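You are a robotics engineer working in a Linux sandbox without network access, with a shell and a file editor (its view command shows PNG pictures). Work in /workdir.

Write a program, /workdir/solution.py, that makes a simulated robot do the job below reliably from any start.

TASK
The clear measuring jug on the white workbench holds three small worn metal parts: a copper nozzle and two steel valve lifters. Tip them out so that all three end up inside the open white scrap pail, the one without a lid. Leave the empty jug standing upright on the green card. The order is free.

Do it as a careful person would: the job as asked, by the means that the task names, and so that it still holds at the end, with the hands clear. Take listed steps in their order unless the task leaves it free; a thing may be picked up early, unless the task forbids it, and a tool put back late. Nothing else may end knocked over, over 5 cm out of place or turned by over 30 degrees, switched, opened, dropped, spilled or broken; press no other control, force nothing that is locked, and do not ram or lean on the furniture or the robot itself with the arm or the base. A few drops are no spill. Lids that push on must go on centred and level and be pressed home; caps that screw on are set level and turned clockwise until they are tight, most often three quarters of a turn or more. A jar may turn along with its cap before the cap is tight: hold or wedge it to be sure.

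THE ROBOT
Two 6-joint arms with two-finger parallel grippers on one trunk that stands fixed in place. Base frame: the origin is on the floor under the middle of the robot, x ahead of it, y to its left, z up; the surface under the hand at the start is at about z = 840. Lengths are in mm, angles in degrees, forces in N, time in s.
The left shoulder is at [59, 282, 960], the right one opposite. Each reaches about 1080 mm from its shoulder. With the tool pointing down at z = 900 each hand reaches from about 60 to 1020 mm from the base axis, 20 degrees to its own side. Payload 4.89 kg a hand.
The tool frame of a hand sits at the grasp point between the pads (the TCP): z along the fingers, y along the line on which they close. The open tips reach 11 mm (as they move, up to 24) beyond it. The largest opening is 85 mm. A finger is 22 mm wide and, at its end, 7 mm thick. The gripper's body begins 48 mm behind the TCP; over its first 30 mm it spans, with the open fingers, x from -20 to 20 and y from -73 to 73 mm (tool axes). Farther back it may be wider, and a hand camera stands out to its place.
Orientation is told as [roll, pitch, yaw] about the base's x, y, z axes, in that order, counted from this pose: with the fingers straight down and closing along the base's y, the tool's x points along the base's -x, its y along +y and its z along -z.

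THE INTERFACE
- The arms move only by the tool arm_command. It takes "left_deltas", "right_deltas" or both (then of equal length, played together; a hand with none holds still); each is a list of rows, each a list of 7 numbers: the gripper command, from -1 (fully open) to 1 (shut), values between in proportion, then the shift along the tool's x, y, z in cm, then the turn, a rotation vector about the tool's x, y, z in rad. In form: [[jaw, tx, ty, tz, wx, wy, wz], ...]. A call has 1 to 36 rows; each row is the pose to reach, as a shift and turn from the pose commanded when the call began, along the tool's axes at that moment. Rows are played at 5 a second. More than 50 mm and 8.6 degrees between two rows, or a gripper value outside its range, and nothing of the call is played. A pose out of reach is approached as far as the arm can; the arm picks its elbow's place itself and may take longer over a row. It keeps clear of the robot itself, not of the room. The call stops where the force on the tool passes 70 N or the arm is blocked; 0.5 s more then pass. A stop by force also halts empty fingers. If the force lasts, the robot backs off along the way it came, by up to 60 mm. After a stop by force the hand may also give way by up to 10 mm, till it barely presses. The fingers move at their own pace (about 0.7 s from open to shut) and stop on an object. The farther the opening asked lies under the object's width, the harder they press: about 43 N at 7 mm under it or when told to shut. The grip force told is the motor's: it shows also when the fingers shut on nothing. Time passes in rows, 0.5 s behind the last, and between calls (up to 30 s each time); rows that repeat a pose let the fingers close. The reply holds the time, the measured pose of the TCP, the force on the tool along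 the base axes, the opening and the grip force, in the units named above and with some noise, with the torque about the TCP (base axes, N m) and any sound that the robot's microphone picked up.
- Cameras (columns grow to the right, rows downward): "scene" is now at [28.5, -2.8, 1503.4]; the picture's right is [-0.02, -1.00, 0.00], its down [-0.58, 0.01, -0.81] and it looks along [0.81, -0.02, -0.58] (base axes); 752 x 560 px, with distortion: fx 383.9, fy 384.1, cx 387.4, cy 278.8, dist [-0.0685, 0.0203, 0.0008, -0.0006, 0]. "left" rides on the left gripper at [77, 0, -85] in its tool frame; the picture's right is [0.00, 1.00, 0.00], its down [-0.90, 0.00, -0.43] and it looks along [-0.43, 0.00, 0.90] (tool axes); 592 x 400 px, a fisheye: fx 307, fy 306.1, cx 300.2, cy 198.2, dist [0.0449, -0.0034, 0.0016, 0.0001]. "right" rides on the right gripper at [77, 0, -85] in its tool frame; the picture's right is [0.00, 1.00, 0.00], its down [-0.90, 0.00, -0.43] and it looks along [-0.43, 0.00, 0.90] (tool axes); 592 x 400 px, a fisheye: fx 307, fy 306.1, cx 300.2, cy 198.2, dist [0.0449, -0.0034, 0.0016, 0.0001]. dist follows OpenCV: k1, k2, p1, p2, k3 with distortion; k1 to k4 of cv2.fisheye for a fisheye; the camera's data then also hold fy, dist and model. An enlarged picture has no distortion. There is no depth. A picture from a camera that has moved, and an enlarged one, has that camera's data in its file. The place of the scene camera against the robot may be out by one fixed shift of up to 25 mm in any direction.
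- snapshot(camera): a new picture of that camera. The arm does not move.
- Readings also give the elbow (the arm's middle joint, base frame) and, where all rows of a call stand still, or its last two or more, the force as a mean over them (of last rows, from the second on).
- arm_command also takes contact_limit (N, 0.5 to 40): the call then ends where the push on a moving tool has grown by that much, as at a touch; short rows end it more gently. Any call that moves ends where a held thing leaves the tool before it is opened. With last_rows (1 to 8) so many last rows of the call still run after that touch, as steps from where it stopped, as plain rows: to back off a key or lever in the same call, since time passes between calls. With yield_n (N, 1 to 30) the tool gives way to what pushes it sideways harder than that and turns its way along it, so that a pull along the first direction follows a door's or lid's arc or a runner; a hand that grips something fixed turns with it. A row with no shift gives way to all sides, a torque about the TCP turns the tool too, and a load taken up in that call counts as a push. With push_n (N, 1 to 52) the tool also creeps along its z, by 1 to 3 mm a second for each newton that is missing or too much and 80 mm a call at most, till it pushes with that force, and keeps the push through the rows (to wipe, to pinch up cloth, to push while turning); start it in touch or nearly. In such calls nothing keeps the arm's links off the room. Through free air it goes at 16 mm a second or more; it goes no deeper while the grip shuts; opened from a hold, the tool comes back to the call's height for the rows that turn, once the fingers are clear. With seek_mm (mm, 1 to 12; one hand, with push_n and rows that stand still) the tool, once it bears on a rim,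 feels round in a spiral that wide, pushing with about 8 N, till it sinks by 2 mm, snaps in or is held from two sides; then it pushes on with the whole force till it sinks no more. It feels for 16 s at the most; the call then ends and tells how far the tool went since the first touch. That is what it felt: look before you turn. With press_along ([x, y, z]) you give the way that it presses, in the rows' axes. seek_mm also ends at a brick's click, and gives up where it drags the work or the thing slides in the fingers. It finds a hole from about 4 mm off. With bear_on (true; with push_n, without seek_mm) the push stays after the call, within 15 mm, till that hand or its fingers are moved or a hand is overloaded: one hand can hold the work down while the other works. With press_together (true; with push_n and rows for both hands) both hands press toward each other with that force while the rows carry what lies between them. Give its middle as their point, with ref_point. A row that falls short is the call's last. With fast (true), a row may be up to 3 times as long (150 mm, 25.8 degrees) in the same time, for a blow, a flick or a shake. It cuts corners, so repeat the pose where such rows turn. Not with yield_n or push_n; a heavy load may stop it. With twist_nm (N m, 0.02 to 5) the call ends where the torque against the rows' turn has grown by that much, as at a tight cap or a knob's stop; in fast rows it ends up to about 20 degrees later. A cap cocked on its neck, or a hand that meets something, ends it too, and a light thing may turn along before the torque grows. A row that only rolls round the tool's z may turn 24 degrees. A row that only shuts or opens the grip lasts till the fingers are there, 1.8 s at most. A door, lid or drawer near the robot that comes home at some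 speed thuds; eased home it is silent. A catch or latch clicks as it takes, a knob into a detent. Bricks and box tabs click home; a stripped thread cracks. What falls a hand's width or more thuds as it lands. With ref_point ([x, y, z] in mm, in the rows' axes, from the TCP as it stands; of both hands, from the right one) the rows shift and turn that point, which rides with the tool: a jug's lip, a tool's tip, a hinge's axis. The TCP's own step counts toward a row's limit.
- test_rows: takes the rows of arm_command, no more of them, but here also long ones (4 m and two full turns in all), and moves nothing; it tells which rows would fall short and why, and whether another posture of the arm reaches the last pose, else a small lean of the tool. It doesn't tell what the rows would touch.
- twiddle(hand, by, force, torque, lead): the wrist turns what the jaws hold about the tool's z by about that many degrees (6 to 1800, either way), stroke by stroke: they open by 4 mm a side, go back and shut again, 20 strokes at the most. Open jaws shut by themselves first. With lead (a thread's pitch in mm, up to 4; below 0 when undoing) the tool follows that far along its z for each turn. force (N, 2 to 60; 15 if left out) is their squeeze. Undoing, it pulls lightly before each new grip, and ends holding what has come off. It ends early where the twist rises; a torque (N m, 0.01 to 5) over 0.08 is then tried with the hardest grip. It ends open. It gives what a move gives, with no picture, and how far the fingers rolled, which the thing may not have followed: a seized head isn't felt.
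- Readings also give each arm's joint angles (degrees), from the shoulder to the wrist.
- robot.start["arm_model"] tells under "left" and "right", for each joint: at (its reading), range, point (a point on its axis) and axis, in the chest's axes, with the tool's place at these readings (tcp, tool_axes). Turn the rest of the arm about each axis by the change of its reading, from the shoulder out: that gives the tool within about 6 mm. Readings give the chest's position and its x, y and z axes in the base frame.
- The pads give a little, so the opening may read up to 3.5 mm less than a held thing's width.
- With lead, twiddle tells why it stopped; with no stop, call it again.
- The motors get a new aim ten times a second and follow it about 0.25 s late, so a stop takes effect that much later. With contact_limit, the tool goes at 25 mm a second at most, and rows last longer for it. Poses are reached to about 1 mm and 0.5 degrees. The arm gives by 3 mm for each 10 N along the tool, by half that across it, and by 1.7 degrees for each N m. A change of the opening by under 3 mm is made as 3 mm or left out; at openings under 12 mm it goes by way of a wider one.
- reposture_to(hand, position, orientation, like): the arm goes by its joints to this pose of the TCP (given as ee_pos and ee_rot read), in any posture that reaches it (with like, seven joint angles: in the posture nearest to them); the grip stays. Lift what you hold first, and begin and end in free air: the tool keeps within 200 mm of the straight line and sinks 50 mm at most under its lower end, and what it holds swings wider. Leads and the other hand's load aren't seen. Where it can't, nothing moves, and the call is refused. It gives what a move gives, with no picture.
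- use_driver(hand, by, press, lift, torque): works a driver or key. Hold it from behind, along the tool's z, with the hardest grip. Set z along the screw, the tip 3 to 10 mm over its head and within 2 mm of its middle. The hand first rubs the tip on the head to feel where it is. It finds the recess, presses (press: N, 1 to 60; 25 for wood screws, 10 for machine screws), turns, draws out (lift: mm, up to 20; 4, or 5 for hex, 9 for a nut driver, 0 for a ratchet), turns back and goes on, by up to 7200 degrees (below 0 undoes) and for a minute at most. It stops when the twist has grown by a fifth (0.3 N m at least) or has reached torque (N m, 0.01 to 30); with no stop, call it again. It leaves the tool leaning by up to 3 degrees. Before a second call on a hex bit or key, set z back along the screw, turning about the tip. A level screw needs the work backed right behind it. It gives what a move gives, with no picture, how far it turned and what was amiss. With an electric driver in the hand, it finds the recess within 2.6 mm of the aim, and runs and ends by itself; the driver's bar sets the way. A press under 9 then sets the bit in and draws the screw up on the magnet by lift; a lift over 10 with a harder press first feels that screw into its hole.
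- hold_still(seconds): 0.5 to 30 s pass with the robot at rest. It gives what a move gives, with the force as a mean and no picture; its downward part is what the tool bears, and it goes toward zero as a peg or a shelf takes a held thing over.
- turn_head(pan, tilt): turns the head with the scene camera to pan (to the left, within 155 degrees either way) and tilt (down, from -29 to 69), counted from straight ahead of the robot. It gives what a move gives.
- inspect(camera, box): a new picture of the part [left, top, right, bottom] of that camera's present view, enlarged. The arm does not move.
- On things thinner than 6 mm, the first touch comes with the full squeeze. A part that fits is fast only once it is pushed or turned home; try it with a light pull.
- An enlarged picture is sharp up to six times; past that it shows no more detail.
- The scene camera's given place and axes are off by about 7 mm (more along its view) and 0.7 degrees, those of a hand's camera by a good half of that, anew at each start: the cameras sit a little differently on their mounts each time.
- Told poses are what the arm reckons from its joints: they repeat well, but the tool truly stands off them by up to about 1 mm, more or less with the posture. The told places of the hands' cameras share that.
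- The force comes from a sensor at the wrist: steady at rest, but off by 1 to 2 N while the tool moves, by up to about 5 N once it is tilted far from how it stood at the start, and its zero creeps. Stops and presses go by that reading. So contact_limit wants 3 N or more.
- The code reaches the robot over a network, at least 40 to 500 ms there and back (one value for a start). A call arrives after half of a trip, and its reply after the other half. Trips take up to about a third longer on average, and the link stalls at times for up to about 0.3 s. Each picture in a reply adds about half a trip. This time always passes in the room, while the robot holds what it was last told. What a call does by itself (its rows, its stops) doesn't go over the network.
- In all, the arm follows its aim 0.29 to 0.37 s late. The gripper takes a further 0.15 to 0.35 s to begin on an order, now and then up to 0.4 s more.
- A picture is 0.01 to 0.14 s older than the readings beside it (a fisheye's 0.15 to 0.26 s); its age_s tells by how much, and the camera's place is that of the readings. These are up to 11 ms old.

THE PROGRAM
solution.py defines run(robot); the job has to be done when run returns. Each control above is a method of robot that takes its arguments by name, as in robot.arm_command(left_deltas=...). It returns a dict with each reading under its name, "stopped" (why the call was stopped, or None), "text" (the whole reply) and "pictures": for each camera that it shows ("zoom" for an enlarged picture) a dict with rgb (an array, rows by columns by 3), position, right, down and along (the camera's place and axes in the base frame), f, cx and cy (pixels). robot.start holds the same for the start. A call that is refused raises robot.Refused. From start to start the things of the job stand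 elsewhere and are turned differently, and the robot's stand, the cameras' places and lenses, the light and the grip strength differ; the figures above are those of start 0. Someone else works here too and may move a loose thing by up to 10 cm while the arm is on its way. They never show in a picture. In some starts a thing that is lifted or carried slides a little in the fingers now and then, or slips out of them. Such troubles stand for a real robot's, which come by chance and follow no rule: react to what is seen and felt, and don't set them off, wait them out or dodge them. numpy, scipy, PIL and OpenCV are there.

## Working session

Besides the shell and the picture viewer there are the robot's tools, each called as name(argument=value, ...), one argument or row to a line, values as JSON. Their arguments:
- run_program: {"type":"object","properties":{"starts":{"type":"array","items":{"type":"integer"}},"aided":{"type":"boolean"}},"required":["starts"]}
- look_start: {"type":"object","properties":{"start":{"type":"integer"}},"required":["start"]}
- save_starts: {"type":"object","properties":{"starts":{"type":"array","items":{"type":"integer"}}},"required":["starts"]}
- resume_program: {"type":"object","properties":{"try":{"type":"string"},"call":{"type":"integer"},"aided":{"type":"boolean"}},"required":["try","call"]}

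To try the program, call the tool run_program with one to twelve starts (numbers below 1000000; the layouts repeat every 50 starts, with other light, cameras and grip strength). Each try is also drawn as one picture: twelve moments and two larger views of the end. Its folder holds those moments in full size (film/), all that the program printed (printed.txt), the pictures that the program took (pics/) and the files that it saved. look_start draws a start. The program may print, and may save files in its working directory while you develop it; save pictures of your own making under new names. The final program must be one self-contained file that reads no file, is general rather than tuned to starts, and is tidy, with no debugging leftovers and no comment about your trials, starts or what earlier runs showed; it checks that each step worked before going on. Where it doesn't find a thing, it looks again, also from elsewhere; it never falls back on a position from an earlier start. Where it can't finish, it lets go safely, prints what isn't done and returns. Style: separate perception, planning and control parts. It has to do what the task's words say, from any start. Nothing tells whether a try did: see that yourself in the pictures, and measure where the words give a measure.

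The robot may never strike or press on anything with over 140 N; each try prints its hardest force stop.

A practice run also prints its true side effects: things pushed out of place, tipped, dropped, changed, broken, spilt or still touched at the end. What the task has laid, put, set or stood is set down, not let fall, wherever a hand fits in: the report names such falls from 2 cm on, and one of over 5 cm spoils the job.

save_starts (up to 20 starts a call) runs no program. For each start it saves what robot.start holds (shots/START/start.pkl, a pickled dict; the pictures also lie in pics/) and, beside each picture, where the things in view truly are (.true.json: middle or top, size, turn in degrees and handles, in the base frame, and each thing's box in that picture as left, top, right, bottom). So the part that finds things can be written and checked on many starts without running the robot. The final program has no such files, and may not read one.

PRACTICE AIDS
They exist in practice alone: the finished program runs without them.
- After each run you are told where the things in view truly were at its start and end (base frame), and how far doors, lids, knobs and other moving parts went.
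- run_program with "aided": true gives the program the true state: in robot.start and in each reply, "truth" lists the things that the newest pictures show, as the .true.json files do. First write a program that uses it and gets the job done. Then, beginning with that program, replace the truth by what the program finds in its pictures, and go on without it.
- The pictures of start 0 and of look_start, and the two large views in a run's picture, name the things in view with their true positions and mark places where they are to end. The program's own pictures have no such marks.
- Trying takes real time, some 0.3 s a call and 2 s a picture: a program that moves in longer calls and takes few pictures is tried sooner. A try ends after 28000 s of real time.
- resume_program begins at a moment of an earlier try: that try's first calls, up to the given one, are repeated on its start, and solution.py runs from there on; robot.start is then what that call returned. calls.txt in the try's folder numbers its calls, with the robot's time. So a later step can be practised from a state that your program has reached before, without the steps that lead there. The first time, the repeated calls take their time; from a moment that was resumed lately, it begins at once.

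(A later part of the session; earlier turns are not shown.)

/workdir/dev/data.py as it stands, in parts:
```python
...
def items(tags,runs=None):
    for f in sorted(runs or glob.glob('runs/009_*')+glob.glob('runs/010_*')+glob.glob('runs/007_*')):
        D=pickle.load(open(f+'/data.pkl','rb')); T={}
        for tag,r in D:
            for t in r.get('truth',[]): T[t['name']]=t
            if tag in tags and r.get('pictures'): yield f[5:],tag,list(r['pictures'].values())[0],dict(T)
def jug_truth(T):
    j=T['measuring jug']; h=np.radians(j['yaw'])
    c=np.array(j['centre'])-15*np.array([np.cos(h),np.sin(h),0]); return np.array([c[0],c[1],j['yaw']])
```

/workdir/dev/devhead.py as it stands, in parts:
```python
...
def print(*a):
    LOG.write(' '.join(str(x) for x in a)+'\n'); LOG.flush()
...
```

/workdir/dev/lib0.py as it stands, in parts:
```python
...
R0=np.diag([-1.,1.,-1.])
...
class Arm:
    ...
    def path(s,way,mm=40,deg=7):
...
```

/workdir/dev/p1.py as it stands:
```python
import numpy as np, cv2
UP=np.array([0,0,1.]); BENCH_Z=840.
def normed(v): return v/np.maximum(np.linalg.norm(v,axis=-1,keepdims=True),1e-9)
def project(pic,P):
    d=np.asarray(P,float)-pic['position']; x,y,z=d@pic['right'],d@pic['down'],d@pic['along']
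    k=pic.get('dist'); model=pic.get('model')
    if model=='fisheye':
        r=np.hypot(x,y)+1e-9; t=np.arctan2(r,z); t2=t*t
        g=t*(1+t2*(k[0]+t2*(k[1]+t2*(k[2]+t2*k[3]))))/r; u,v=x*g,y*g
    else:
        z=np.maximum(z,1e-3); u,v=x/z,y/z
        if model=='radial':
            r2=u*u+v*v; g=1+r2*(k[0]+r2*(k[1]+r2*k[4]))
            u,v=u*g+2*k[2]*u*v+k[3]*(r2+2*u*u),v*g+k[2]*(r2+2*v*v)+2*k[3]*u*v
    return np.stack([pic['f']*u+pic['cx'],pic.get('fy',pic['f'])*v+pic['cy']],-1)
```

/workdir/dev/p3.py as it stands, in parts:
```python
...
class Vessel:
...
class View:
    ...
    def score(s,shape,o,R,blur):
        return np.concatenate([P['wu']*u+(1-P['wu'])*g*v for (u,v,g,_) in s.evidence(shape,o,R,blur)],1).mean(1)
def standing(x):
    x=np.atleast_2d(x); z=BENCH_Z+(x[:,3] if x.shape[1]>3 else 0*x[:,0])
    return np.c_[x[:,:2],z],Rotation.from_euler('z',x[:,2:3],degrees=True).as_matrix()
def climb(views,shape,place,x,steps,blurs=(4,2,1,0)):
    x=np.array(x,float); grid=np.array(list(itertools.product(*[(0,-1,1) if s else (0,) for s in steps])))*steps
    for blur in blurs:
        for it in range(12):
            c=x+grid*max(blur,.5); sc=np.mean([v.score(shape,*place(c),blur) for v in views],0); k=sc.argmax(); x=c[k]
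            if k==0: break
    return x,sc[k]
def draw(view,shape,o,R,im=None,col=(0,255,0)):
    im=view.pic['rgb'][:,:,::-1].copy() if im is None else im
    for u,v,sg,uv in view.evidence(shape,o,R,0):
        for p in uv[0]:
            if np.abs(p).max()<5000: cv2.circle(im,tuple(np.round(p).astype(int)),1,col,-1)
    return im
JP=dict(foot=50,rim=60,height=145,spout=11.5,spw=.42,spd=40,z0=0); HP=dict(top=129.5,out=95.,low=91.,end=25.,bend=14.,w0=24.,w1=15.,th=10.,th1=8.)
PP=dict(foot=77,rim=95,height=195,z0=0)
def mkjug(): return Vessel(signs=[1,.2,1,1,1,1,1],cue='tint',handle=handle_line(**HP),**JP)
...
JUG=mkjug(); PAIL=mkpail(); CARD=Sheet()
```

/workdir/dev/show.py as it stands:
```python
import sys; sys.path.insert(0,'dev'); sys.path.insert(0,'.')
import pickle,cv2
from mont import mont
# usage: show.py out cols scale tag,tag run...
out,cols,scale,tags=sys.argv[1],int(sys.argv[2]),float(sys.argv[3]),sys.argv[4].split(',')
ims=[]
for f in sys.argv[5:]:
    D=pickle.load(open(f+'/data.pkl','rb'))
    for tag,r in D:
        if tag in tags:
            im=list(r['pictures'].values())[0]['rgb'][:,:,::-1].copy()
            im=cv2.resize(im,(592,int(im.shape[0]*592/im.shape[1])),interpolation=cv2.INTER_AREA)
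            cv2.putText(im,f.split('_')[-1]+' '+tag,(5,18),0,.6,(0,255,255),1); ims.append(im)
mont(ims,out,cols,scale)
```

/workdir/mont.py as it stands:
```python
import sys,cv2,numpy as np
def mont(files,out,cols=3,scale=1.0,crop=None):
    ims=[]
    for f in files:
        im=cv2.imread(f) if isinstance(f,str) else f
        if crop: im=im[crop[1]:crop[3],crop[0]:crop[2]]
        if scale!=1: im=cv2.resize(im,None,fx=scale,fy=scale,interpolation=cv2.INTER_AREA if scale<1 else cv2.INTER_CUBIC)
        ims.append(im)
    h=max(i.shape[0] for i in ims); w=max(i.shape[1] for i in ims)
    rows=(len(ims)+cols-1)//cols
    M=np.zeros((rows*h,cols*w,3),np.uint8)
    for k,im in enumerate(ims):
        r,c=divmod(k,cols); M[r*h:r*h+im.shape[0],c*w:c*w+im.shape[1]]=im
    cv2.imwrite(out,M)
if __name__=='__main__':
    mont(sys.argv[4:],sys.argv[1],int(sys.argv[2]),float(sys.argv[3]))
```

```bash
cd /workdir && python3 - <<'E'
import re
s=open('dev/p3.py').read()
s=s.replace("JP=dict(foot=50,rim=60,height=145,spout=11.5,spw=.42,spd=40,z0=0); HP=dict(top=129.5,out=95.,low=91.,end=25.,bend=14.,w0=24.,w1=15.,th=10.,th1=8.)","JP=dict(foot=49.3,rim=59.3,height=144,spout=11.5,spw=.3,spd=80,z0=2); HP=dict(top=132,out=95.7,low=93,end=30.,bend=18.,w0=22.,w1=20.,th=9.3,th1=7.)")
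s=s.replace("PP=dict(foot=77,rim=95,height=195,z0=0)","PP=dict(foot=77,rim=97.5,height=194.5,z0=2)")
s+='''
from scipy.ndimage import maximum_filter
BODY=Vessel(signs=[1,.2,1,1,1],cue='tint',**{**JP,'spout':0})
def search(view,shape,centre,reach,step=7,keep=6):
    g=np.arange(-reach,reach+1,step); X=np.stack(np.meshgrid(g+centre[0],g+centre[1]),-1).reshape(-1,2)
    uv=project(view.pic,np.c_[X,X[:,0]*0+BENCH_Z]); H,W=view.field.shape[:2]
    ok=np.flatnonzero((uv>0).all(1)&(uv<[W,H]).all(1))
    coarse,yaws={'tint':(BODY,[0]),'light':(shape,[0]),'green':(shape,np.arange(0,180,10))}[shape.cue]
    S=np.full((len(yaws),len(X)),-1.)
    for i,y in enumerate(yaws):
        for part in np.array_split(ok,len(ok)//4000+1):
            S[i,part]=view.score(coarse,*standing(np.c_[X[part],np.full(len(part),y)]),step*.5)
    M=S.max(0).reshape(len(g),-1); peaks=np.flatnonzero(M==maximum_filter(M,5)); peaks=peaks[np.argsort(-M.ravel()[peaks])[:keep]]
    out=[]
    for k in peaks:
        x=np.r_[X[k],yaws[S[:,k].argmax()],0]
        x,sc=climb([view],coarse,standing,x,[1,1,.6*(len(yaws)>1),0 if shape is CARD else 1.5],(3,2,1))
        if shape.cue=='tint':
            c=np.tile(x,(180,1)); c[:,2]=np.arange(0,360,2); x=c[view.score(shape,*standing(c),1.5).argmax()]
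            x,sc=climb([view],shape,standing,x,[1,1,1,1.5],(1.5,1,0))
        out.append((sc,x,M.ravel()[k]))
    return sorted(out,key=lambda t:-t[0])
'''
open('dev/p3.py','w').write(s)
E
cat > dev/o6.py <<'E'
import sys,time; sys.path[:0]=['dev','.']
from p3 import *; from data import *
import p3, collections
np.set_printoptions(precision=2,suppress=True,linewidth=200)
kind=sys.argv[1]; tags=sys.argv[2].split(',')
A=collections.defaultdict(list)
for run,tag,pic,T in items(tags):
    sh,x={'jug':lambda:(JUG,jug_truth(T)),'pail':lambda:(PAIL,np.r_[T['white scrap pail']['centre'][:2],0]),'card':lambda:(CARD,np.r_[T['green parts card']['centre'][:2],T['green parts card']['yaw']])}[kind]()
    t=time.time(); v=View(pic,sh.cue); far=tag in('zbench','scene','rpail','scene2','scene3','spour','rpour')
    c=search(v,sh,(750,100) if far else x[:2]+[33,-21],450 if far else 150,keep=8)
    good=[k for k in c if np.linalg.norm(k[1][:2]-x[:2])<(60 if tag[:2] in('zb','sc','zj','sp') else 20)]; bad=[k for k in c if np.linalg.norm(k[1][:2]-x[:2])>60]
    if not good: print('MISS',run,tag,c[0]); continue
    g=good[0]; e=g[1][:3]-x; per=180 if kind=='card' else 360; e[2]=(e[2]+per/2)%per-per/2
    b=bad[0] if bad else (0,0,0)
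    A[tag].append(np.r_[e,g[1][3],g[0],b[0],g[2]-max([k[2] for k in bad]+[0]),time.time()-t])
    if b[0]>g[0] or abs(e[2])>15: print('BAD',run,tag,e,g[0],b[:2])
for t,a in A.items():
    a=np.array(a); print(t,len(a),'mean',a[:,:4].mean(0),'std',a[:,:4].std(0),'max',abs(a[:,:4]).max(0),'score mean/min %.2f %.2f false mean/max %.2f %.2f coarse margin min %.2f t %.1f'%(a[:,4].mean(),a[:,4].min(),a[:,5].mean(),a[:,5].max(),a[:,6].min(),a[:,7].mean()))
E
(python3 dev/o6.py jug zbench,zjug,top,ztop,look,zlook,pre > /tmp/a.txt &  python3 dev/o6.py pail zbench,scene3,spour,rpail,rpour,over,peer,zpeer > /tmp/b.txt; wait); cat /tmp/a.txt /tmp/b.txt
```

```text
BAD 007_start3 look [ 9.   3.5 -0.5] 0.3972839946936185 (np.float64(0.43670749759618377), array([936.11,  87.89, 261.  , -18.  ]))
BAD 009_start8 look [-3.  -2.   0.5] 0.38051167342153247 (np.float64(0.41507774992756663), array([905.11,  84.39, 266.5 ,  19.5 ]))
BAD 009_start9 look [-5.5 -0.5  0. ] 0.40227780041608197 (np.float64(0.42665683212214334), array([909.61,  84.89, 265.5 ,   0.75]))
BAD 010_start13 look [ 2.5 -0.5  0. ] 0.41496084529005994 (np.float64(0.4556426643121095), array([930.11,  82.39, 263.  , -21.75]))
BAD 010_start16 look [-2.5  1.   0. ] 0.4040628900831569 (np.float64(0.4091702067600802), array([901.61,  88.39, 270.  ,  17.25]))
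BAD 010_start18 look [-5.5 -0.5  0. ] 0.3441694842865692 (np.float64(0.3701384649124919), array([892.11,  88.89, 271.  ,  17.25]))
zbench 19 mean [  9.39   5.    -1.13 -15.91] std [9.59 9.77 0.6  5.32] max [26.39 17.11  2.5  25.5 ] score mean/min 0.53 0.43 false mean/max 0.36 0.39 coarse margin min -0.05 t 0.4
zjug 19 mean [  5.45   3.45  -0.74 -13.07] std [11.63 10.61  0.7   5.49] max [23.5  17.5   2.5  23.25] score mean/min 0.59 0.46 false mean/max 0.27 0.29 coarse margin min 0.06 t 0.4
top 19 mean [-1.53  0.24 -0.42  1.78] std [3.71 3.61 0.37 5.84] max [ 7.5  8.5  1.  12. ] score mean/min 0.46 0.39 false mean/max 0.33 0.37 coarse margin min 0.04 t 0.3
ztop 19 mean [-0.32  1.03  0.13  0.47] std [3.34 3.66 0.42 5.81] max [ 5.5  9.5  1.  10.5] score mean/min 0.60 0.50 false mean/max 0.32 0.35 coarse margin min 0.07 t 0.3
look 19 mean [-0.42  0.89 -0.11  0.87] std [4.5  2.39 0.45 4.82] max [10.5   5.5   1.   11.25] score mean/min 0.42 0.34 false mean/max 0.39 0.46 coarse margin min -0.05 t 0.2
zlook 19 mean [-0.42  0.53 -0.42  0.43] std [4.51 2.57 0.41 4.78] max [10.5  5.5  1.5 10.5] score mean/min 0.50 0.38 false mean/max 0.34 0.38 coarse margin min -0.02 t 0.2
pre 19 mean [ 2.13  0.76 -1.03  0.  ] std [4.06 2.38 0.72 3.73] max [11.    6.    2.    8.25] score mean/min 0.52 0.38 false mean/max 0.32 0.36 coarse margin min -0.01 t 0.2
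MISS 007_start1 over (np.float64(0.1400688238638969), array([993. , 113. ,   0. ,   1.5]), np.float64(0.10165105790759012))
MISS 007_start3 over (np.float64(0.16246565096591492), array([1082. ,  -59. ,    0. ,    7.5]), np.float64(0.12188092073565589))
MISS 007_start6 over (np.float64(0.15000450738525048), array([996., 179.,   0.,   3.]), np.float64(0.1214460812226917))
zbench 19 mean [-12.26   1.05   0.    -1.42] std [ 9.81 10.14  0.    4.26] max [30.  19.   0.  10.5] score mean/min 0.71 0.55 false mean/max 0.25 0.31 coarse margin min 0.17 t 0.3
scene3 19 mean [-9.26  2.11  0.   -2.76] std [10.5  10.38  0.    3.31] max [31.  19.   0.  13.5] score mean/min 0.62 0.47 false mean/max 0.35 0.40 coarse margin min 0.13 t 0.3
over 16 mean [-7.88  3.06  0.    6.28] std [4.39 5.02 0.   4.32] max [15. 14.  0. 15.] score mean/min 0.65 0.61 false mean/max 0.23 0.30 coarse margin min 0.25 t 0.1
rpail 16 mean [1.5  4.19 0.   0.09] std [4.76 4.13 0.   3.54] max [11.  15.   0.   7.5] score mean/min 0.63 0.60 false mean/max 0.26 0.29 coarse margin min 0.27 t 0.2
rpour 16 mean [ 2.12  4.62  0.   -0.56] std [4.44 4.31 0.   3.71] max [11. 16.  0.  9.] score mean/min 0.64 0.62 false mean/max 0.27 0.31 coarse margin min 0.29 t 0.2
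spour 16 mean [-8.94  1.5   0.   -3.09] std [ 8.63 10.78  0.    4.48] max [27. 19.  0. 12.] score mean/min 0.72 0.67 false mean/max 0.30 0.36 coarse margin min 0.31 t 0.3
peer 16 mean [-4.69  3.06  0.   12.75] std [3.48 4.08 0.   4.56] max [11.  11.   0.  19.5] score mean/min 0.69 0.64 false mean/max 0.18 0.28 coarse margin min 0.32 t 0.1
zpeer 16 mean [-3.44  1.62  0.    7.69] std [3.24 3.94 0.   5.19] max [ 9. 10.  0. 18.] score mean/min 0.67 0.61 false mean/max 0.13 0.17 coarse margin min 0.28 t 0.1
```

```bash
cd /workdir && time python3 dev/o6.py card zbench,scene3,rpail,top,end
```

```text
BAD 007_start1 end [-1.   1.  -0.2] 0.34907676979089747 (np.float64(0.3588962931851602), array([ 416. , -160. ,  135.2,    0. ]))
MISS 007_start3 end (np.float64(0.3965563807459099), array([ 570., -141.,   73.,    0.]), np.float64(0.2621118745408068))
BAD 007_start6 scene3 [-25.    6.    1.2] 0.46484422482265175 (np.float64(0.5774219201266898), array([940. , 304. ,  16.4,   0. ]))
MISS 007_start6 end (np.float64(0.40737999767590993), array([484. ,  44. ,  57.6,   0. ]), np.float64(0.2807361481114874))
BAD 009_start12 end [ -3.   17.  -61.8] 0.3757638274045187 (np.float64(0.28005842062325237), array([478. ,  14. , 156.4,   0. ]))
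BAD 009_start5 end [ -7.    2.  -82.4] 0.3018195899717739 (np.float64(0.28558283838232384), array([512.,  63., 160.,   0.]))
MISS 010_start14 zbench (np.float64(0.6446712420952684), array([966. , 285. ,  15.8,   0. ]), np.float64(0.43640811203224855))
MISS 010_start14 end (np.float64(0.36156731772099976), array([459. ,  -2. ,  65.8,   0. ]), np.float64(0.23423965371286462))
BAD 010_start17 end [3.  0.  0.4] 0.32196741494838993 (np.float64(0.3930911730783468), array([ 463. , -128. ,  135.8,    0. ]))
MISS 010_start20 end (np.float64(0.3842172076535565), array([660. ,  -9. , 160.6,   0. ]), np.float64(0.33982995095925966))
MISS 010_start21 end (np.float64(0.33473263818083737), array([ 580. , -145. ,  142.4,    0. ]), np.float64(0.24566154568686385))
zbench 18 mean [-7.83  2.72 -0.14  0.  ] std [8.88 8.44 0.45 0.  ] max [26. 16.  1.  0.] score mean/min 0.84 0.74 false mean/max 0.65 0.73 coarse margin min -0.05 t 1.0
top 19 mean [ 0.63 -0.58  0.    0.  ] std [4.09 6.02 0.59 0.  ] max [ 8.  15.   1.8  0. ] score mean/min 0.83 0.76 false mean/max 0.38 0.49 coarse margin min 0.21 t 0.2
scene3 19 mean [-7.68  2.47 -0.18  0.  ] std [8.97 8.99 0.66 0.  ] max [25.  15.   1.6  0. ] score mean/min 0.74 0.46 false mean/max 0.59 0.71 coarse margin min -0.07 t 1.1
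end 14 mean [-1.14  2.21 -9.9   0.  ] std [ 3.07  4.95 25.69  0.  ] max [ 7.  17.  82.4  0. ] score mean/min 0.42 0.30 false mean/max 0.33 0.39 coarse margin min -0.06 t 0.2
rpail 16 mean [ 1.12 -2.06  0.07  0.  ] std [4.58 3.63 0.41 0.  ] max [13.  10.   0.8  0. ] score mean/min 0.71 0.62 false mean/max 0.57 0.62 coarse margin min -0.03 t 1.1
real	1m4.752s
user	1m4.671s
sys	0m0.259s
```

```bash
cd /workdir && python3 dev/show.py v/m1.png 3 0.9 zbench,scene3,rpail runs/010_start14 runs/007_start6 && python3 - <<'E'
import json,glob
for s in range(35):
    T={}
    for f in glob.glob(f'shots/{s}/pics/*.true.json'):
        d=json.load(open(f)); d=d if isinstance(d,list) else d.get('things',d)
        for t in d: T[t['name']]=t
    print(s,[(k[:9],T[k]['centre'][:2],T[k]['yaw']) for k in T if 'pail' in k or 'card' in k or 'jug' in k])
E
```

```text
0 [('white scr', [975.0, 99.0], -117.0), ('measuring', [746.0, 244.0], 135.0), ('green par', [595.0, 23.0], -123.0)]
1 [('white scr', [940.0, 64.0], -117.0), ('measuring', [711.0, 209.0], 135.0), ('green par', [536.0, -1.0], 5.0)]
2 [('white scr', [940.0, 64.0], -117.0), ('measuring', [711.0, 209.0], 135.0), ('green par', [675.0, -39.0], 64.0)]
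3 [('white scr', [940.0, 64.0], -117.0), ('measuring', [711.0, 209.0], 135.0), ('green par', [575.0, -92.0], 74.0)]
4 [('white scr', [975.0, 28.0], -117.0), ('measuring', [746.0, 173.0], 135.0), ('green par', [558.0, 60.0], 79.0)]
5 [('white scr', [1011.0, 64.0], -117.0), ('measuring', [782.0, 208.0], 135.0), ('green par', [573.0, 42.0], 60.0)]
6 [('white scr', [940.0, 64.0], -117.0), ('measuring', [711.0, 209.0], 135.0), ('green par', [500.0, 76.0], 57.0)]
7 [('white scr', [975.0, 99.0], -117.0), ('measuring', [746.0, 244.0], 135.0), ('green par', [786.0, 57.0], 43.0)]
8 [('white scr', [940.0, 64.0], -117.0), ('measuring', [711.0, 208.0], 135.0), ('green par', [617.0, -21.0], -178.0)]
9 [('white scr', [940.0, 64.0], -117.0), ('measuring', [711.0, 209.0], 135.0), ('green par', [619.0, -24.0], 88.0)]
10 [('white scr', [975.0, 28.0], -117.0), ('measuring', [746.0, 173.0], 135.0), ('green par', [580.0, 27.0], 143.0)]
11 [('white scr', [940.0, 64.0], -117.0), ('measuring', [711.0, 208.0], 135.0), ('green par', [610.0, -101.0], -171.0)]
12 [('white scr', [975.0, 28.0], -117.0), ('measuring', [746.0, 173.0], 135.0), ('green par', [536.0, -17.0], -141.0)]
13 [('white scr', [940.0, 64.0], -117.0), ('measuring', [711.0, 209.0], 135.0), ('green par', [593.0, 58.0], -72.0)]
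14 [('white scr', [940.0, 64.0], -117.0), ('measuring', [711.0, 208.0], 135.0), ('green par', [473.0, 37.0], 66.0)]
15 [('white scr', [975.0, 29.0], -117.0), ('measuring', [746.0, 173.0], 135.0), ('green par', [655.0, -117.0], 125.0)]
16 [('white scr', [940.0, 64.0], -117.0), ('measuring', [711.0, 208.0], 135.0), ('green par', [580.0, 76.0], -87.0)]
17 [('white scr', [975.0, 99.0], -117.0), ('measuring', [746.0, 244.0], 135.0), ('green par', [534.0, 41.0], -158.0)]
18 [('white scr', [940.0, 64.0], -117.0), ('measuring', [711.0, 209.0], 135.0), ('green par', [731.0, 12.0], -53.0)]
19 [('white scr', [940.0, 64.0], -117.0), ('measuring', [711.0, 208.0], 135.0), ('green par', [570.0, 16.0], 102.0)]
20 [('white scr', [975.0, 99.0], -117.0), ('measuring', [746.0, 244.0], 135.0), ('green par', [685.0, -46.0], 15.0)]
21 [('white scr', [940.0, 64.0], -117.0), ('measuring', [711.0, 208.0], 135.0), ('green par', [618.0, 20.0], -153.0)]
22 [('white scr', [975.0, 28.0], -117.0), ('measuring', [746.0, 173.0], 135.0), ('green par', [553.0, 13.0], -87.0)]
23 [('white scr', [940.0, 64.0], -117.0), ('measuring', [711.0, 209.0], 135.0), ('green par', [549.0, -38.0], -156.0)]
24 [('white scr', [975.0, 99.0], -117.0), ('measuring', [746.0, 244.0], 135.0), ('green par', [593.0, 14.0], -28.0)]
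25 [('white scr', [975.0, 99.0], -117.0), ('measuring', [746.0, 244.0], 135.0), ('green par', [588.0, 88.0], 55.0)]
26 [('white scr', [975.0, 99.0], -117.0), ('measuring', [746.0, 244.0], 135.0), ('green par', [629.0, -47.0], -76.0)]
27 [('white scr', [975.0, 29.0], -117.0), ('measuring', [746.0, 173.0], 135.0), ('green par', [596.0, 21.0], 175.0)]
28 [('white scr', [975.0, 29.0], -117.0), ('measuring', [746.0, 173.0], 135.0), ('green par', [607.0, -51.0], 108.0)]
29 [('white scr', [940.0, 64.0], -117.0), ('measuring', [711.0, 209.0], 135.0), ('green par', [614.0, 52.0], 96.0)]
30 [('white scr', [940.0, 64.0], -117.0), ('measuring', [711.0, 208.0], 135.0), ('green par', [611.0, -91.0], -66.0)]
31 [('white scr', [975.0, 99.0], -117.0), ('measuring', [746.0, 244.0], 135.0), ('green par', [535.0, 49.0], 149.0)]
32 [('white scr', [940.0, 64.0], -117.0), ('measuring', [711.0, 208.0], 135.0), ('green par', [598.0, 19.0], -109.0)]
33 [('white scr', [975.0, 29.0], -117.0), ('measuring', [746.0, 173.0], 135.0), ('green par', [644.0, 28.0], 138.0)]
34 [('white scr', [975.0, 28.0], -117.0), ('measuring', [746.0, 173.0], 135.0), ('green par', [548.0, 25.0], -106.0)]
```

View /workdir/v/m1.png

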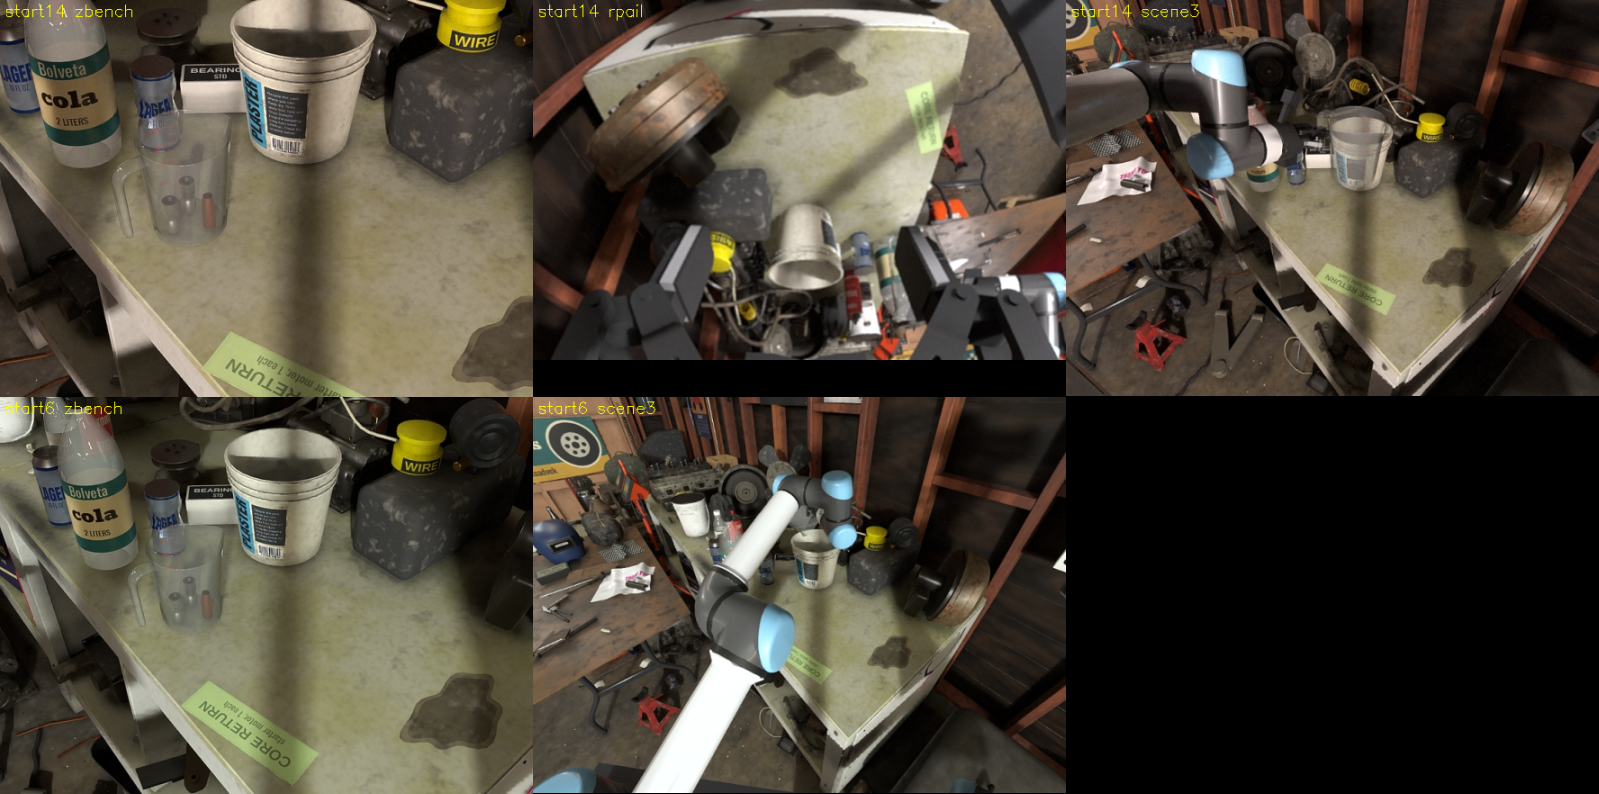

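```bash
cd /workdir && cat > dev/o7.py <<'E'
import sys,time; sys.path[:0]=['dev','.']
from p3 import *; from data import *; from mont import mont
import p3, collections
np.set_printoptions(precision=1,suppress=True,linewidth=200)
def tool_of(pic):
    y=normed(pic['right']); al=normed(pic['along']); dn=np.cross(al,y); c,s=.9026,.4305
    x=-c*dn-s*al; z=-s*dn+c*al; R=np.c_[x,y,z]
    return pic['position']-R@[77,0,-85],R
al=np.radians(15)
# jug axes in tool frame: x=-tool y ; z=up
zj=np.array([np.cos(al),0,-np.sin(al)]); xj=np.array([0,-1.,0]); R0=np.c_[xj,np.cross(zj,xj),zj]
PIN=np.array([94.5,0,83]); T0=np.array([2,0,8.])
def placer(p,R):
    def place(x):
        x=np.atleast_2d(x); Q=Rotation.from_rotvec(x[:,3:],degrees=True).as_matrix()@R0
        return p+(T0+x[:,:3]-Q@PIN)@R.T,R@Q
    return place
def fit(v,place):
    g=np.array([[a,0,b,0,c,-2] for a in range(-32,33,4) for b in range(-16,17,4) for c in range(-28,29,4)],float)
    sc=v.score(JUG,*place(g),2); best=[]
    for k in np.argsort(-sc)[:1]:
        best.append(climb([v],JUG,place,g[k],[1,.5,1,.7,1,.5],(1.5,1,.5)))
    return max(best,key=lambda t:t[1])
runs=sorted(glob.glob('runs/009_*')+glob.glob('runs/010_*')); ims=[]; E=[];E2=[]
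for run in runs:
    shift=0
    for _,tag,pic,T in items(['ztop','pre','lift','up','over','p72','p130','back','high','above'],[run]):
        pic=dict(pic); p,R=tool_of(pic); pic['position']=pic['position']+shift*pic['along']; v=View(pic,'tint'); j=T['measuring jug']
        if tag in('ztop','pre'):
            x=jug_truth(T); y,sc=climb([v],JUG,standing,np.r_[x,0],[1,1,1,1.5],(2,1,0))
            if tag=='ztop': shift=-y[3]/pic['along'][2]*.85
            else: h=np.radians(x[2]); d=y[:2]-x[:2]; E2.append([d@[np.cos(h),np.sin(h)],d@[np.sin(h),-np.cos(h)],y[3],y[2]-x[2],shift])
            continue
        place=placer(p,R); x,sc=fit(v,place); o,Q=place(x); o=o[0];Q=Q[0]
        eh=R.T@(o+Q@[95.5,0,80]-j['handles'][0]); ec=R.T@(o+Q@[14.5,0,72.5]-j['centre']); et=np.degrees(np.arccos(Q[2,2]))-j['tilt']
        E.append(np.r_[eh,ec,et,sc*100])
        if max(abs(eh).max(),abs(ec).max(),abs(et))>6 or abs(x[[0,2,4]]).max()>7: print(run[5:],tag,'x',x,'err',eh,ec,round(et,1),'sc %.2f'%sc)
        if run.endswith('t8'): ims.append(draw(v,JUG,*place(x)))
E=np.array(E); print(len(E),E.mean(0),E.std(0),abs(E).max(0),E[:,-1].min()); E2=np.array(E2); print('pre',E2.mean(0),E2.std(0),abs(E2).max(0))
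mont(ims,'v/m1.png',3,.9)
E
time python3 dev/o7.py
```

```text
009_start10 lift x [-18.5   0.2  15.   -1.4  11.5  -1.2] err [-18.6  -0.6  16.3] [-13.2   0.5  14.2] 7.8 sc 0.21
009_start10 up x [-17.   -0.2  15.   -2.1  11.5  -0.5] err [-16.3  -1.7  15.8] [-12.    0.2  13.4] 8.6 sc 0.22
009_start10 p72 x [-18.   -0.2  14.   -1.7  12.   -1.2] err [-18.3  -1.4  14.7] [-12.8  -0.7  12.8] -2.5 sc 0.23
009_start10 p130 x [-13.    1.8  19.   -2.1  -1.5  -2.5] err [-13.2   0.8  19.3] [-6.9  1.9 15.1] -5.2 sc 0.19
009_start10 high x [-19.    0.2  12.5   0.   12.5  -1.5] err [-17.9  -1.2  13.4] [-11.8   0.2  14. ] 9.7 sc 0.20
009_start10 above x [-18.5   0.8  14.   -0.7  12.5  -1.5] err [-17.4  -0.3  14.7] [-11.9   1.1  15.1] 10.8 sc 0.22
009_start11 lift x [ 1.   1.2 11.  -3.8 14.  -1.5] err [ 1.   0.1 11.7] [6.2 1.1 7.7] 10.2 sc 0.23
009_start11 up x [-8.  -1.5 -1.5  3.5  4.5  0.2] err [-8.1 -3.8 -1.3] [-5.3 -2.2  3.1] 2.5 sc 0.25
009_start11 over x [-8.5 -0.2 -1.5  3.5  5.5  0.5] err [-8.4 -2.5 -2.5] [-5.6 -1.6  2.6] 3.1 sc 0.27
009_start11 p72 x [-13.   -1.2   4.   -0.    8.   -1. ] err [-15.2  -3.3   4. ] [-10.5  -2.8   3.7] -2.3 sc 0.25
009_start12 lift x [ 1.  -1.8 -2.   4.2  9.  -0.5] err [-0.5 -3.3  0.7] [ 4.2 -2.8  6.4] 5.2 sc 0.17
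009_start12 up x [-20.5  -1.   18.    0.7  19.   -3.8] err [-22.6  -2.3  20.6] [-12.1  -0.9  22.7] 17.4 sc 0.18
009_start12 over x [ 29.5   2.8 -17.    1.8  -7.5  -1.5] err [ 27.    1.6 -16.4] [ 32.5   2.8 -15.6] 2.6 sc 0.19
009_start12 p72 x [ 10.5   5.  -16.5   5.2   3.   -0.2] err [  8.8   5.8 -14.7] [12.9  5.8 -9. ] -1.1 sc 0.24
009_start12 p130 x [-6.5  9.  14.5  6.7  0.  -0.8] err [-6.3  9.4 15.5] [-2.3  9.6 23.6] -1.2 sc 0.27
009_start12 back x [ 31.5   4.5 -22.   10.1  -5.   -0.2] err [ 29.8   4.2 -21.1] [32.   3.1 -8.6] 3.6 sc 0.21
009_start12 high x [-14.5  -1.2  11.5   0.7  30.5   0.5] err [-15.5  -2.1  14.6] [-10.7  -0.8  17.6] 27.5 sc 0.20
009_start12 above x [-12.5  -1.5  10.    2.1  30.   -1.5] err [-13.5  -2.2  12.4] [-5.6 -1.8 16.3] 27.0 sc 0.19
009_start5 lift x [-17.   -0.5  23.5   2.8  33.   -1.8] err [-16.8  -1.6  26.4] [-8.1 -0.1 32.1] 29.1 sc 0.25
009_start5 up x [-2.5  0.8 -3.5 -0.3 -7.5 -3.2] err [-2.6  0.6 -2.4] [ 4.6  2.  -4.8] 6.4 sc 0.19
009_start5 over x [ 28.5   4.8 -12.5   6.3  -4.5   0.5] err [ 36.7   2.8 -11.5] [38.8  3.9 -7. ] -0.4 sc 0.23
009_start5 p72 x [-9.   5.2  1.5  3.8 -6.   2.2] err [1.8 5.3 1.3] [1.  5.2 2.1] 0.5 sc 0.30
009_start5 p130 x [-23.   -1.5  11.    1.   12.   -1. ] err [-13.5  -1.1  14.4] [-9.   0.1 14.6] -0.3 sc 0.15
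009_start5 back x [-12.    6.    3.    3.1  -9.5   2. ] err [1.4 4.8 3.5] [1.4 4.7 2.7] 0.8 sc 0.31
009_start5 high x [-11.5   5.8   3.    2.8  -9.    2.5] err [2.5 5.  3.3] [0.7 5.2 3.1] -0.4 sc 0.31
009_start5 above x [-31.    0.   -0.5  -1.7   9.   -3.5] err [-17.1  -1.1   1.6] [-8.9  0.3 -4.1] -0.2 sc 0.16
009_start8 up x [-4.5 -0.8  1.  -1.8 -8.5 -2.2] err [ 0.3 -2.3  1.4] [ 6.5 -0.9 -5. ] 3.7 sc 0.20
009_start8 over x [-13.    0.8  -6.    1.7   2.5  -2.8] err [-8.  -0.1 -6.3] [-0.7  1.  -5.8] -1.0 sc 0.17
009_start8 p72 x [ 6.   1.8 -4.   2.4  4.  -1.5] err [10.4  0.6 -4.4] [16.   2.4 -2.4] -2.4 sc 0.20
009_start8 back x [-8.   3.   1.5  3.5  0.   0.8] err [-0.6  2.   1.3] [0.2 2.2 2.5] -4.5 sc 0.22
009_start8 high x [-18.5   1.5  -7.    5.2   5.   -2.5] err [-10.6   1.   -7.6] [-4.9  1.7 -3.2] -0.7 sc 0.21
010_start13 lift x [-10.    1.5   2.5  -0.7  12.5  -2.5] err [-9.3  2.7  3.8] [-1.4  3.8  2.5] 8.5 sc 0.21
010_start13 up x [-18.    1.8   1.5   1.8  15.5  -2.2] err [-17.    2.5   3.1] [-9.   3.8  5.1] 13.0 sc 0.24
010_start13 over x [-9.5 -0.5 -2.5 -2.1 15.5 -3.2] err [-8.   0.2  0.2] [ 0.5  1.8 -2.6] 13.4 sc 0.21
010_start13 p72 x [-8.   2.2 16.5 -3.1  1.  -1. ] err [-4.7  1.3 18.6] [-0.4  3.2 12.8] -4.6 sc 0.26
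010_start13 back x [-19.5   1.2  -4.    3.9  15.   -3.2] err [-17.8   1.5  -1.2] [-8.7  2.6  4.6] 12.1 sc 0.23
010_start13 high x [-22.5   2.   -3.    4.5  14.5  -4.8] err [-21.    2.9  -0.8] [-9.5  3.   5.3] 12.9 sc 0.27
010_start13 above x [-23.    2.5  -2.    4.5  14.5  -5.2] err [-21.    3.4   1.1] [-10.    3.7   6.4] 13.0 sc 0.26
010_start14 over x [ 26.    2.5 -10.5   2.1  -2.    0.2] err [26.2  1.5 -9.6] [30.2  2.4 -8.2] -1.8 sc 0.22
010_start14 p72 x [-6.5  3.   0.5  0.7  9.5  0.5] err [-6.4  2.8  2.6] [-3.2  4.5  3.4] -0.6 sc 0.25
010_start14 back x [ 24.5   2.2 -17.5   2.8  -5.   -1.2] err [ 25.    1.3 -16.3] [ 29.1   1.7 -13.8] 3.0 sc 0.20
010_start14 high x [-10.    1.2  -2.5   0.3  11.   -1.5] err [-8.9  0.2 -0.1] [-3.2  1.4  0.6] 7.8 sc 0.20
010_start14 above x [  9.   -0.2 -18.    2.8  14.5  -2.5] err [ 10.   -1.  -15.2] [ 18.1   0.1 -11. ] 12.5 sc 0.20
010_start15 lift x [-13.5  -0.2  -1.5  -0.7  16.   -1.2] err [-13.5  -1.   -0.9] [-8.4  0.   0.1] 12.1 sc 0.23
010_start15 up x [-10.5  -0.8  -4.5   3.1   7.5  -1.2] err [-11.   -1.3  -3.6] [-5.1 -1.   0.5] 5.6 sc 0.25
010_start15 over x [-12.    0.5  -0.5   1.4  11.   -1. ] err [-12.2  -0.5   0.6] [-7.1  0.7  3.5] 7.9 sc 0.20
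010_start15 back x [ -8.   -0.8 -11.5   0.3  -1.   -1.5] err [-7.6 -1.2 -5.6] [-3.6 -0.5 -8.7] -2.1 sc 0.20
010_start16 lift x [-23.   -1.5   7.5   1.   14.5  -1.8] err [-21.7  -3.3   7.6] [-11.1  -1.    6.8] 7.3 sc 0.20
010_start16 up x [-10.   -0.8   4.    1.8   5.5  -0.8] err [-9.1 -2.1  4.2] [-4.5 -1.1  4. ] 2.5 sc 0.27
010_start16 over x [-6.5 -0.5 12.5  2.4 -2.5 -1. ] err [-5.4 -1.1 11.5] [-0.6  0.2 12.1] -1.2 sc 0.24
010_start16 p72 x [-9.5 -0.5  3.5 -0.7  9.   0.8] err [-8.2 -1.   3.2] [-6.5 -0.   0. ] -0.2 sc 0.26
010_start16 back x [-21.   -0.5  15.5   1.7   3.   -2.2] err [-11.   -1.7  13.7] [-5.5 -0.2 13. ] -1.5 sc 0.22
010_start16 high x [-16.5  -1.2  16.5   1.4  -3.5  -1.2] err [-7.1 -2.1 14.1] [-2.6 -1.  12.2] -1.4 sc 0.24
010_start16 above x [-20.5   0.2  12.5   1.    7.5  -1. ] err [-10.5  -0.9  11.1] [-6.1  0.4  9.1] 2.5 sc 0.27
010_start17 lift x [ 1.5 -1.2 -0.5  4.2  2.5 -1.2] err [ 1.3 -2.8  0.4] [ 6.1 -2.1  5.5] -0.6 sc 0.30
010_start17 up x [-10.   -1.    3.5   1.   12.   -0.5] err [-9.7 -2.7  4.2] [-5.5 -1.5  5.6] 10.5 sc 0.30
010_start17 over x [-5.   0.  15.5 -0.  -3.  -1.8] err [-5.6  0.1 15.3] [-0.3  0.6 13.6] 0.0 sc 0.24
010_start17 p72 x [-6.5 -0.2 14.   0.4 -0.5 -1.8] err [-6.2 -2.2 14.8] [-1.3 -0.7 13.4] -3.9 sc 0.25
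010_start17 p130 x [ 1.  -0.8  5.5  1.4  2.5  2.5] err [ 0.2 -2.4  5.6] [-1.4 -2.   7.9] 0.8 sc 0.35
010_start17 back x [-4.  -0.5 14.   0.7 -2.5 -1.2] err [-4.3 -1.1 13.8] [-0.4  0.2 14.1] 0.5 sc 0.25
010_start17 high x [-34.   -0.8   7.5  -0.3  22.5  -3.5] err [-33.8  -1.7   8.4] [-25.4  -0.3   8.9] 20.6 sc 0.28
010_start18 up x [-7.  -1.5  6.   1.  -1.   0. ] err [-7.7 -3.1  5.5] [-4.8 -2.7  6.1] -1.1 sc 0.24
010_start18 over x [-17.   -0.2  -3.    3.1   9.   -1.8] err [-17.5  -0.4  -3.1] [-10.5   0.7   1.2] 6.5 sc 0.21
010_start18 p72 x [-17.    0.   10.5  -1.   12.   -2. ] err [-16.9  -0.8  10.5] [-10.3   1.2   8.9] -2.9 sc 0.23
010_start18 back x [-9.  -0.5 -4.   6.3  4.5  0.2] err [-9.2 -1.5 -4.7] [-6.4 -1.   3.9] 2.6 sc 0.27
010_start18 above x [-1.  -1.5  3.  -1.   9.  -0.5] err [-0.9 -2.2  3.1] [ 2.4 -0.6  1.5] 7.0 sc 0.27
010_start19 lift x [-5.   1.8  9.5 -1.7  7.5  0.5] err [-4.8 -0.6  9.2] [-3.1  0.3  7.8] 4.7 sc 0.25
010_start19 up x [-13.5   1.   -3.    0.3  15.5  -1.2] err [-13.3  -1.3  -2.1] [-7.5 -0.1 -1.2] 13.3 sc 0.24
010_start19 over x [-11.    2.2   4.   -0.3  12.   -0.5] err [-12.3   0.    2.5] [-7.3  0.7  3. ] 9.6 sc 0.22
010_start19 p72 x [-11.5   1.5   8.5  -2.1  11.5  -1.8] err [-13.4  -0.4   8. ] [-8.6  1.1  5.2] -2.8 sc 0.26
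010_start19 p130 x [-15.    0.8  -8.    1.7  15.   -2.5] err [-17.4   0.5  -8.1] [-9.8  2.2 -5.2] -2.8 sc 0.27
010_start19 high x [-6.   2.5  3.5  1.7  9.5  0.5] err [-6.3 -0.3  2.3] [-3.8  0.7  5.5] 7.6 sc 0.28
010_start19 above x [-14.   -0.2  -3.5   1.7  14.   -2.5] err [-14.8  -2.1  -4.3] [-6.9 -0.8 -1.4] 11.8 sc 0.26
010_start20 lift x [ 2.  -2.  -3.5  3.1  2.  -1.5] err [ 1.2 -3.3 -3.1] [ 6.6 -2.4  1.4] -1.6 sc 0.27
010_start20 up x [-10.   -1.2   4.5  -0.3  11.   -0.2] err [-10.3  -3.    5. ] [-6.2 -1.8  5.9] 9.1 sc 0.29
010_start20 over x [-8.   0.   1.   2.1  6.5 -0.2] err [-8.6 -0.9  1.3] [-3.9 -0.4  5. ] 4.1 sc 0.23
010_start20 p72 x [-7.5  0.  11.   1.   0.5  1.2] err [-2.1 -0.3 13.1] [-0.9  0.  11.3] -0.8 sc 0.28
010_start20 back x [-4.5 -0.5  5.   1.   0.   2.5] err [ 1.  -1.3  6.9] [-0.1 -0.5  5.7] -1.0 sc 0.30
010_start20 high x [-9.5 -1.2  9.   7.  -1.5 -0.8] err [-4.3 -2.   9.9] [-1.  -2.2 17.8] -1.2 sc 0.31
010_start21 lift x [ 2.5  3.2  0.   1.7  2.5 -0.8] err [2.7 0.1 1. ] [6.4 0.4 3. ] -0.4 sc 0.28
010_start21 up x [-13.    0.2  -5.5   1.    3.5  -2. ] err [-9.6 -2.6 -4.2] [-2.3 -1.3 -5.3] 1.0 sc 0.20
010_start21 over x [28.   3.5 -9.   4.2 -2.5  2. ] err [30.6  0.  -9.8] [31.5  0.2 -6.7] 0.9 sc 0.22
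010_start21 p72 x [ 4.   2.  -4.   3.8  6.5 -2.5] err [ 4.   0.1 -4.1] [10.2  1.4 -0.5] -2.1 sc 0.26
010_start21 back x [-8.5  3.   2.5  2.8 -3.5  1. ] err [ 0.7 -0.1 -0.1] [ 1.8  0.1 -0. ] 0.0 sc 0.32
010_start21 high x [-8.5  3.8  7.   1.  -2.   2. ] err [ 0.9 -0.3  4.9] [0.7 0.3 2.6] -0.9 sc 0.31
010_start21 above x [-7.5  2.8  2.   3.5 -3.   2. ] err [ 2.4 -1.4 -0.3] [ 0.8 -0.7  0.1] 0.3 sc 0.34
010_start4 lift x [ 1.5 -0.5  5.   0.7  4.5 -1.8] err [ 1.2 -2.2  5.9] [ 7.3 -0.5  6.9] 1.7 sc 0.23
010_start4 over x [-37.5   0.   15.5  -0.7  13.   -2. ] err [-34.6  -1.5  18. ] [-28.7   0.1  15. ] 10.6 sc 0.23
010_start4 back x [-29.5  -1.5  14.5  -0.3  12.   -1.8] err [-13.6  -2.9  13.3] [-8.1 -1.4 10.8] 6.1 sc 0.26
010_start4 high x [-27.5  -1.2  16.    1.    6.5  -2. ] err [-10.8  -2.6  15. ] [-6.2 -1.3 13.1] 0.6 sc 0.24
010_start4 above x [-23.5  -3.5  16.   -0.4  11.    1. ] err [-7.6 -4.6 15.3] [-5.7 -3.7 12.2] 5.1 sc 0.27
128 [-4.4 -0.6  2.9 -0.9  0.2  3.7  3.2 26.3] [11.   2.3  8.1  9.8  2.2  7.4  6.2  5.2] [36.7  9.4 26.4 38.8  9.6 32.1 29.1 38.9] 14.637759514368312
pre [-1.1  2.6 -1.3 -1.1  1.1] [2.8 1.4 2.6 0.7 5. ] [7.8 6.  6.  2.5 8.6]
real	0m26.063s
user	0m25.634s
sys	0m0.481s
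```

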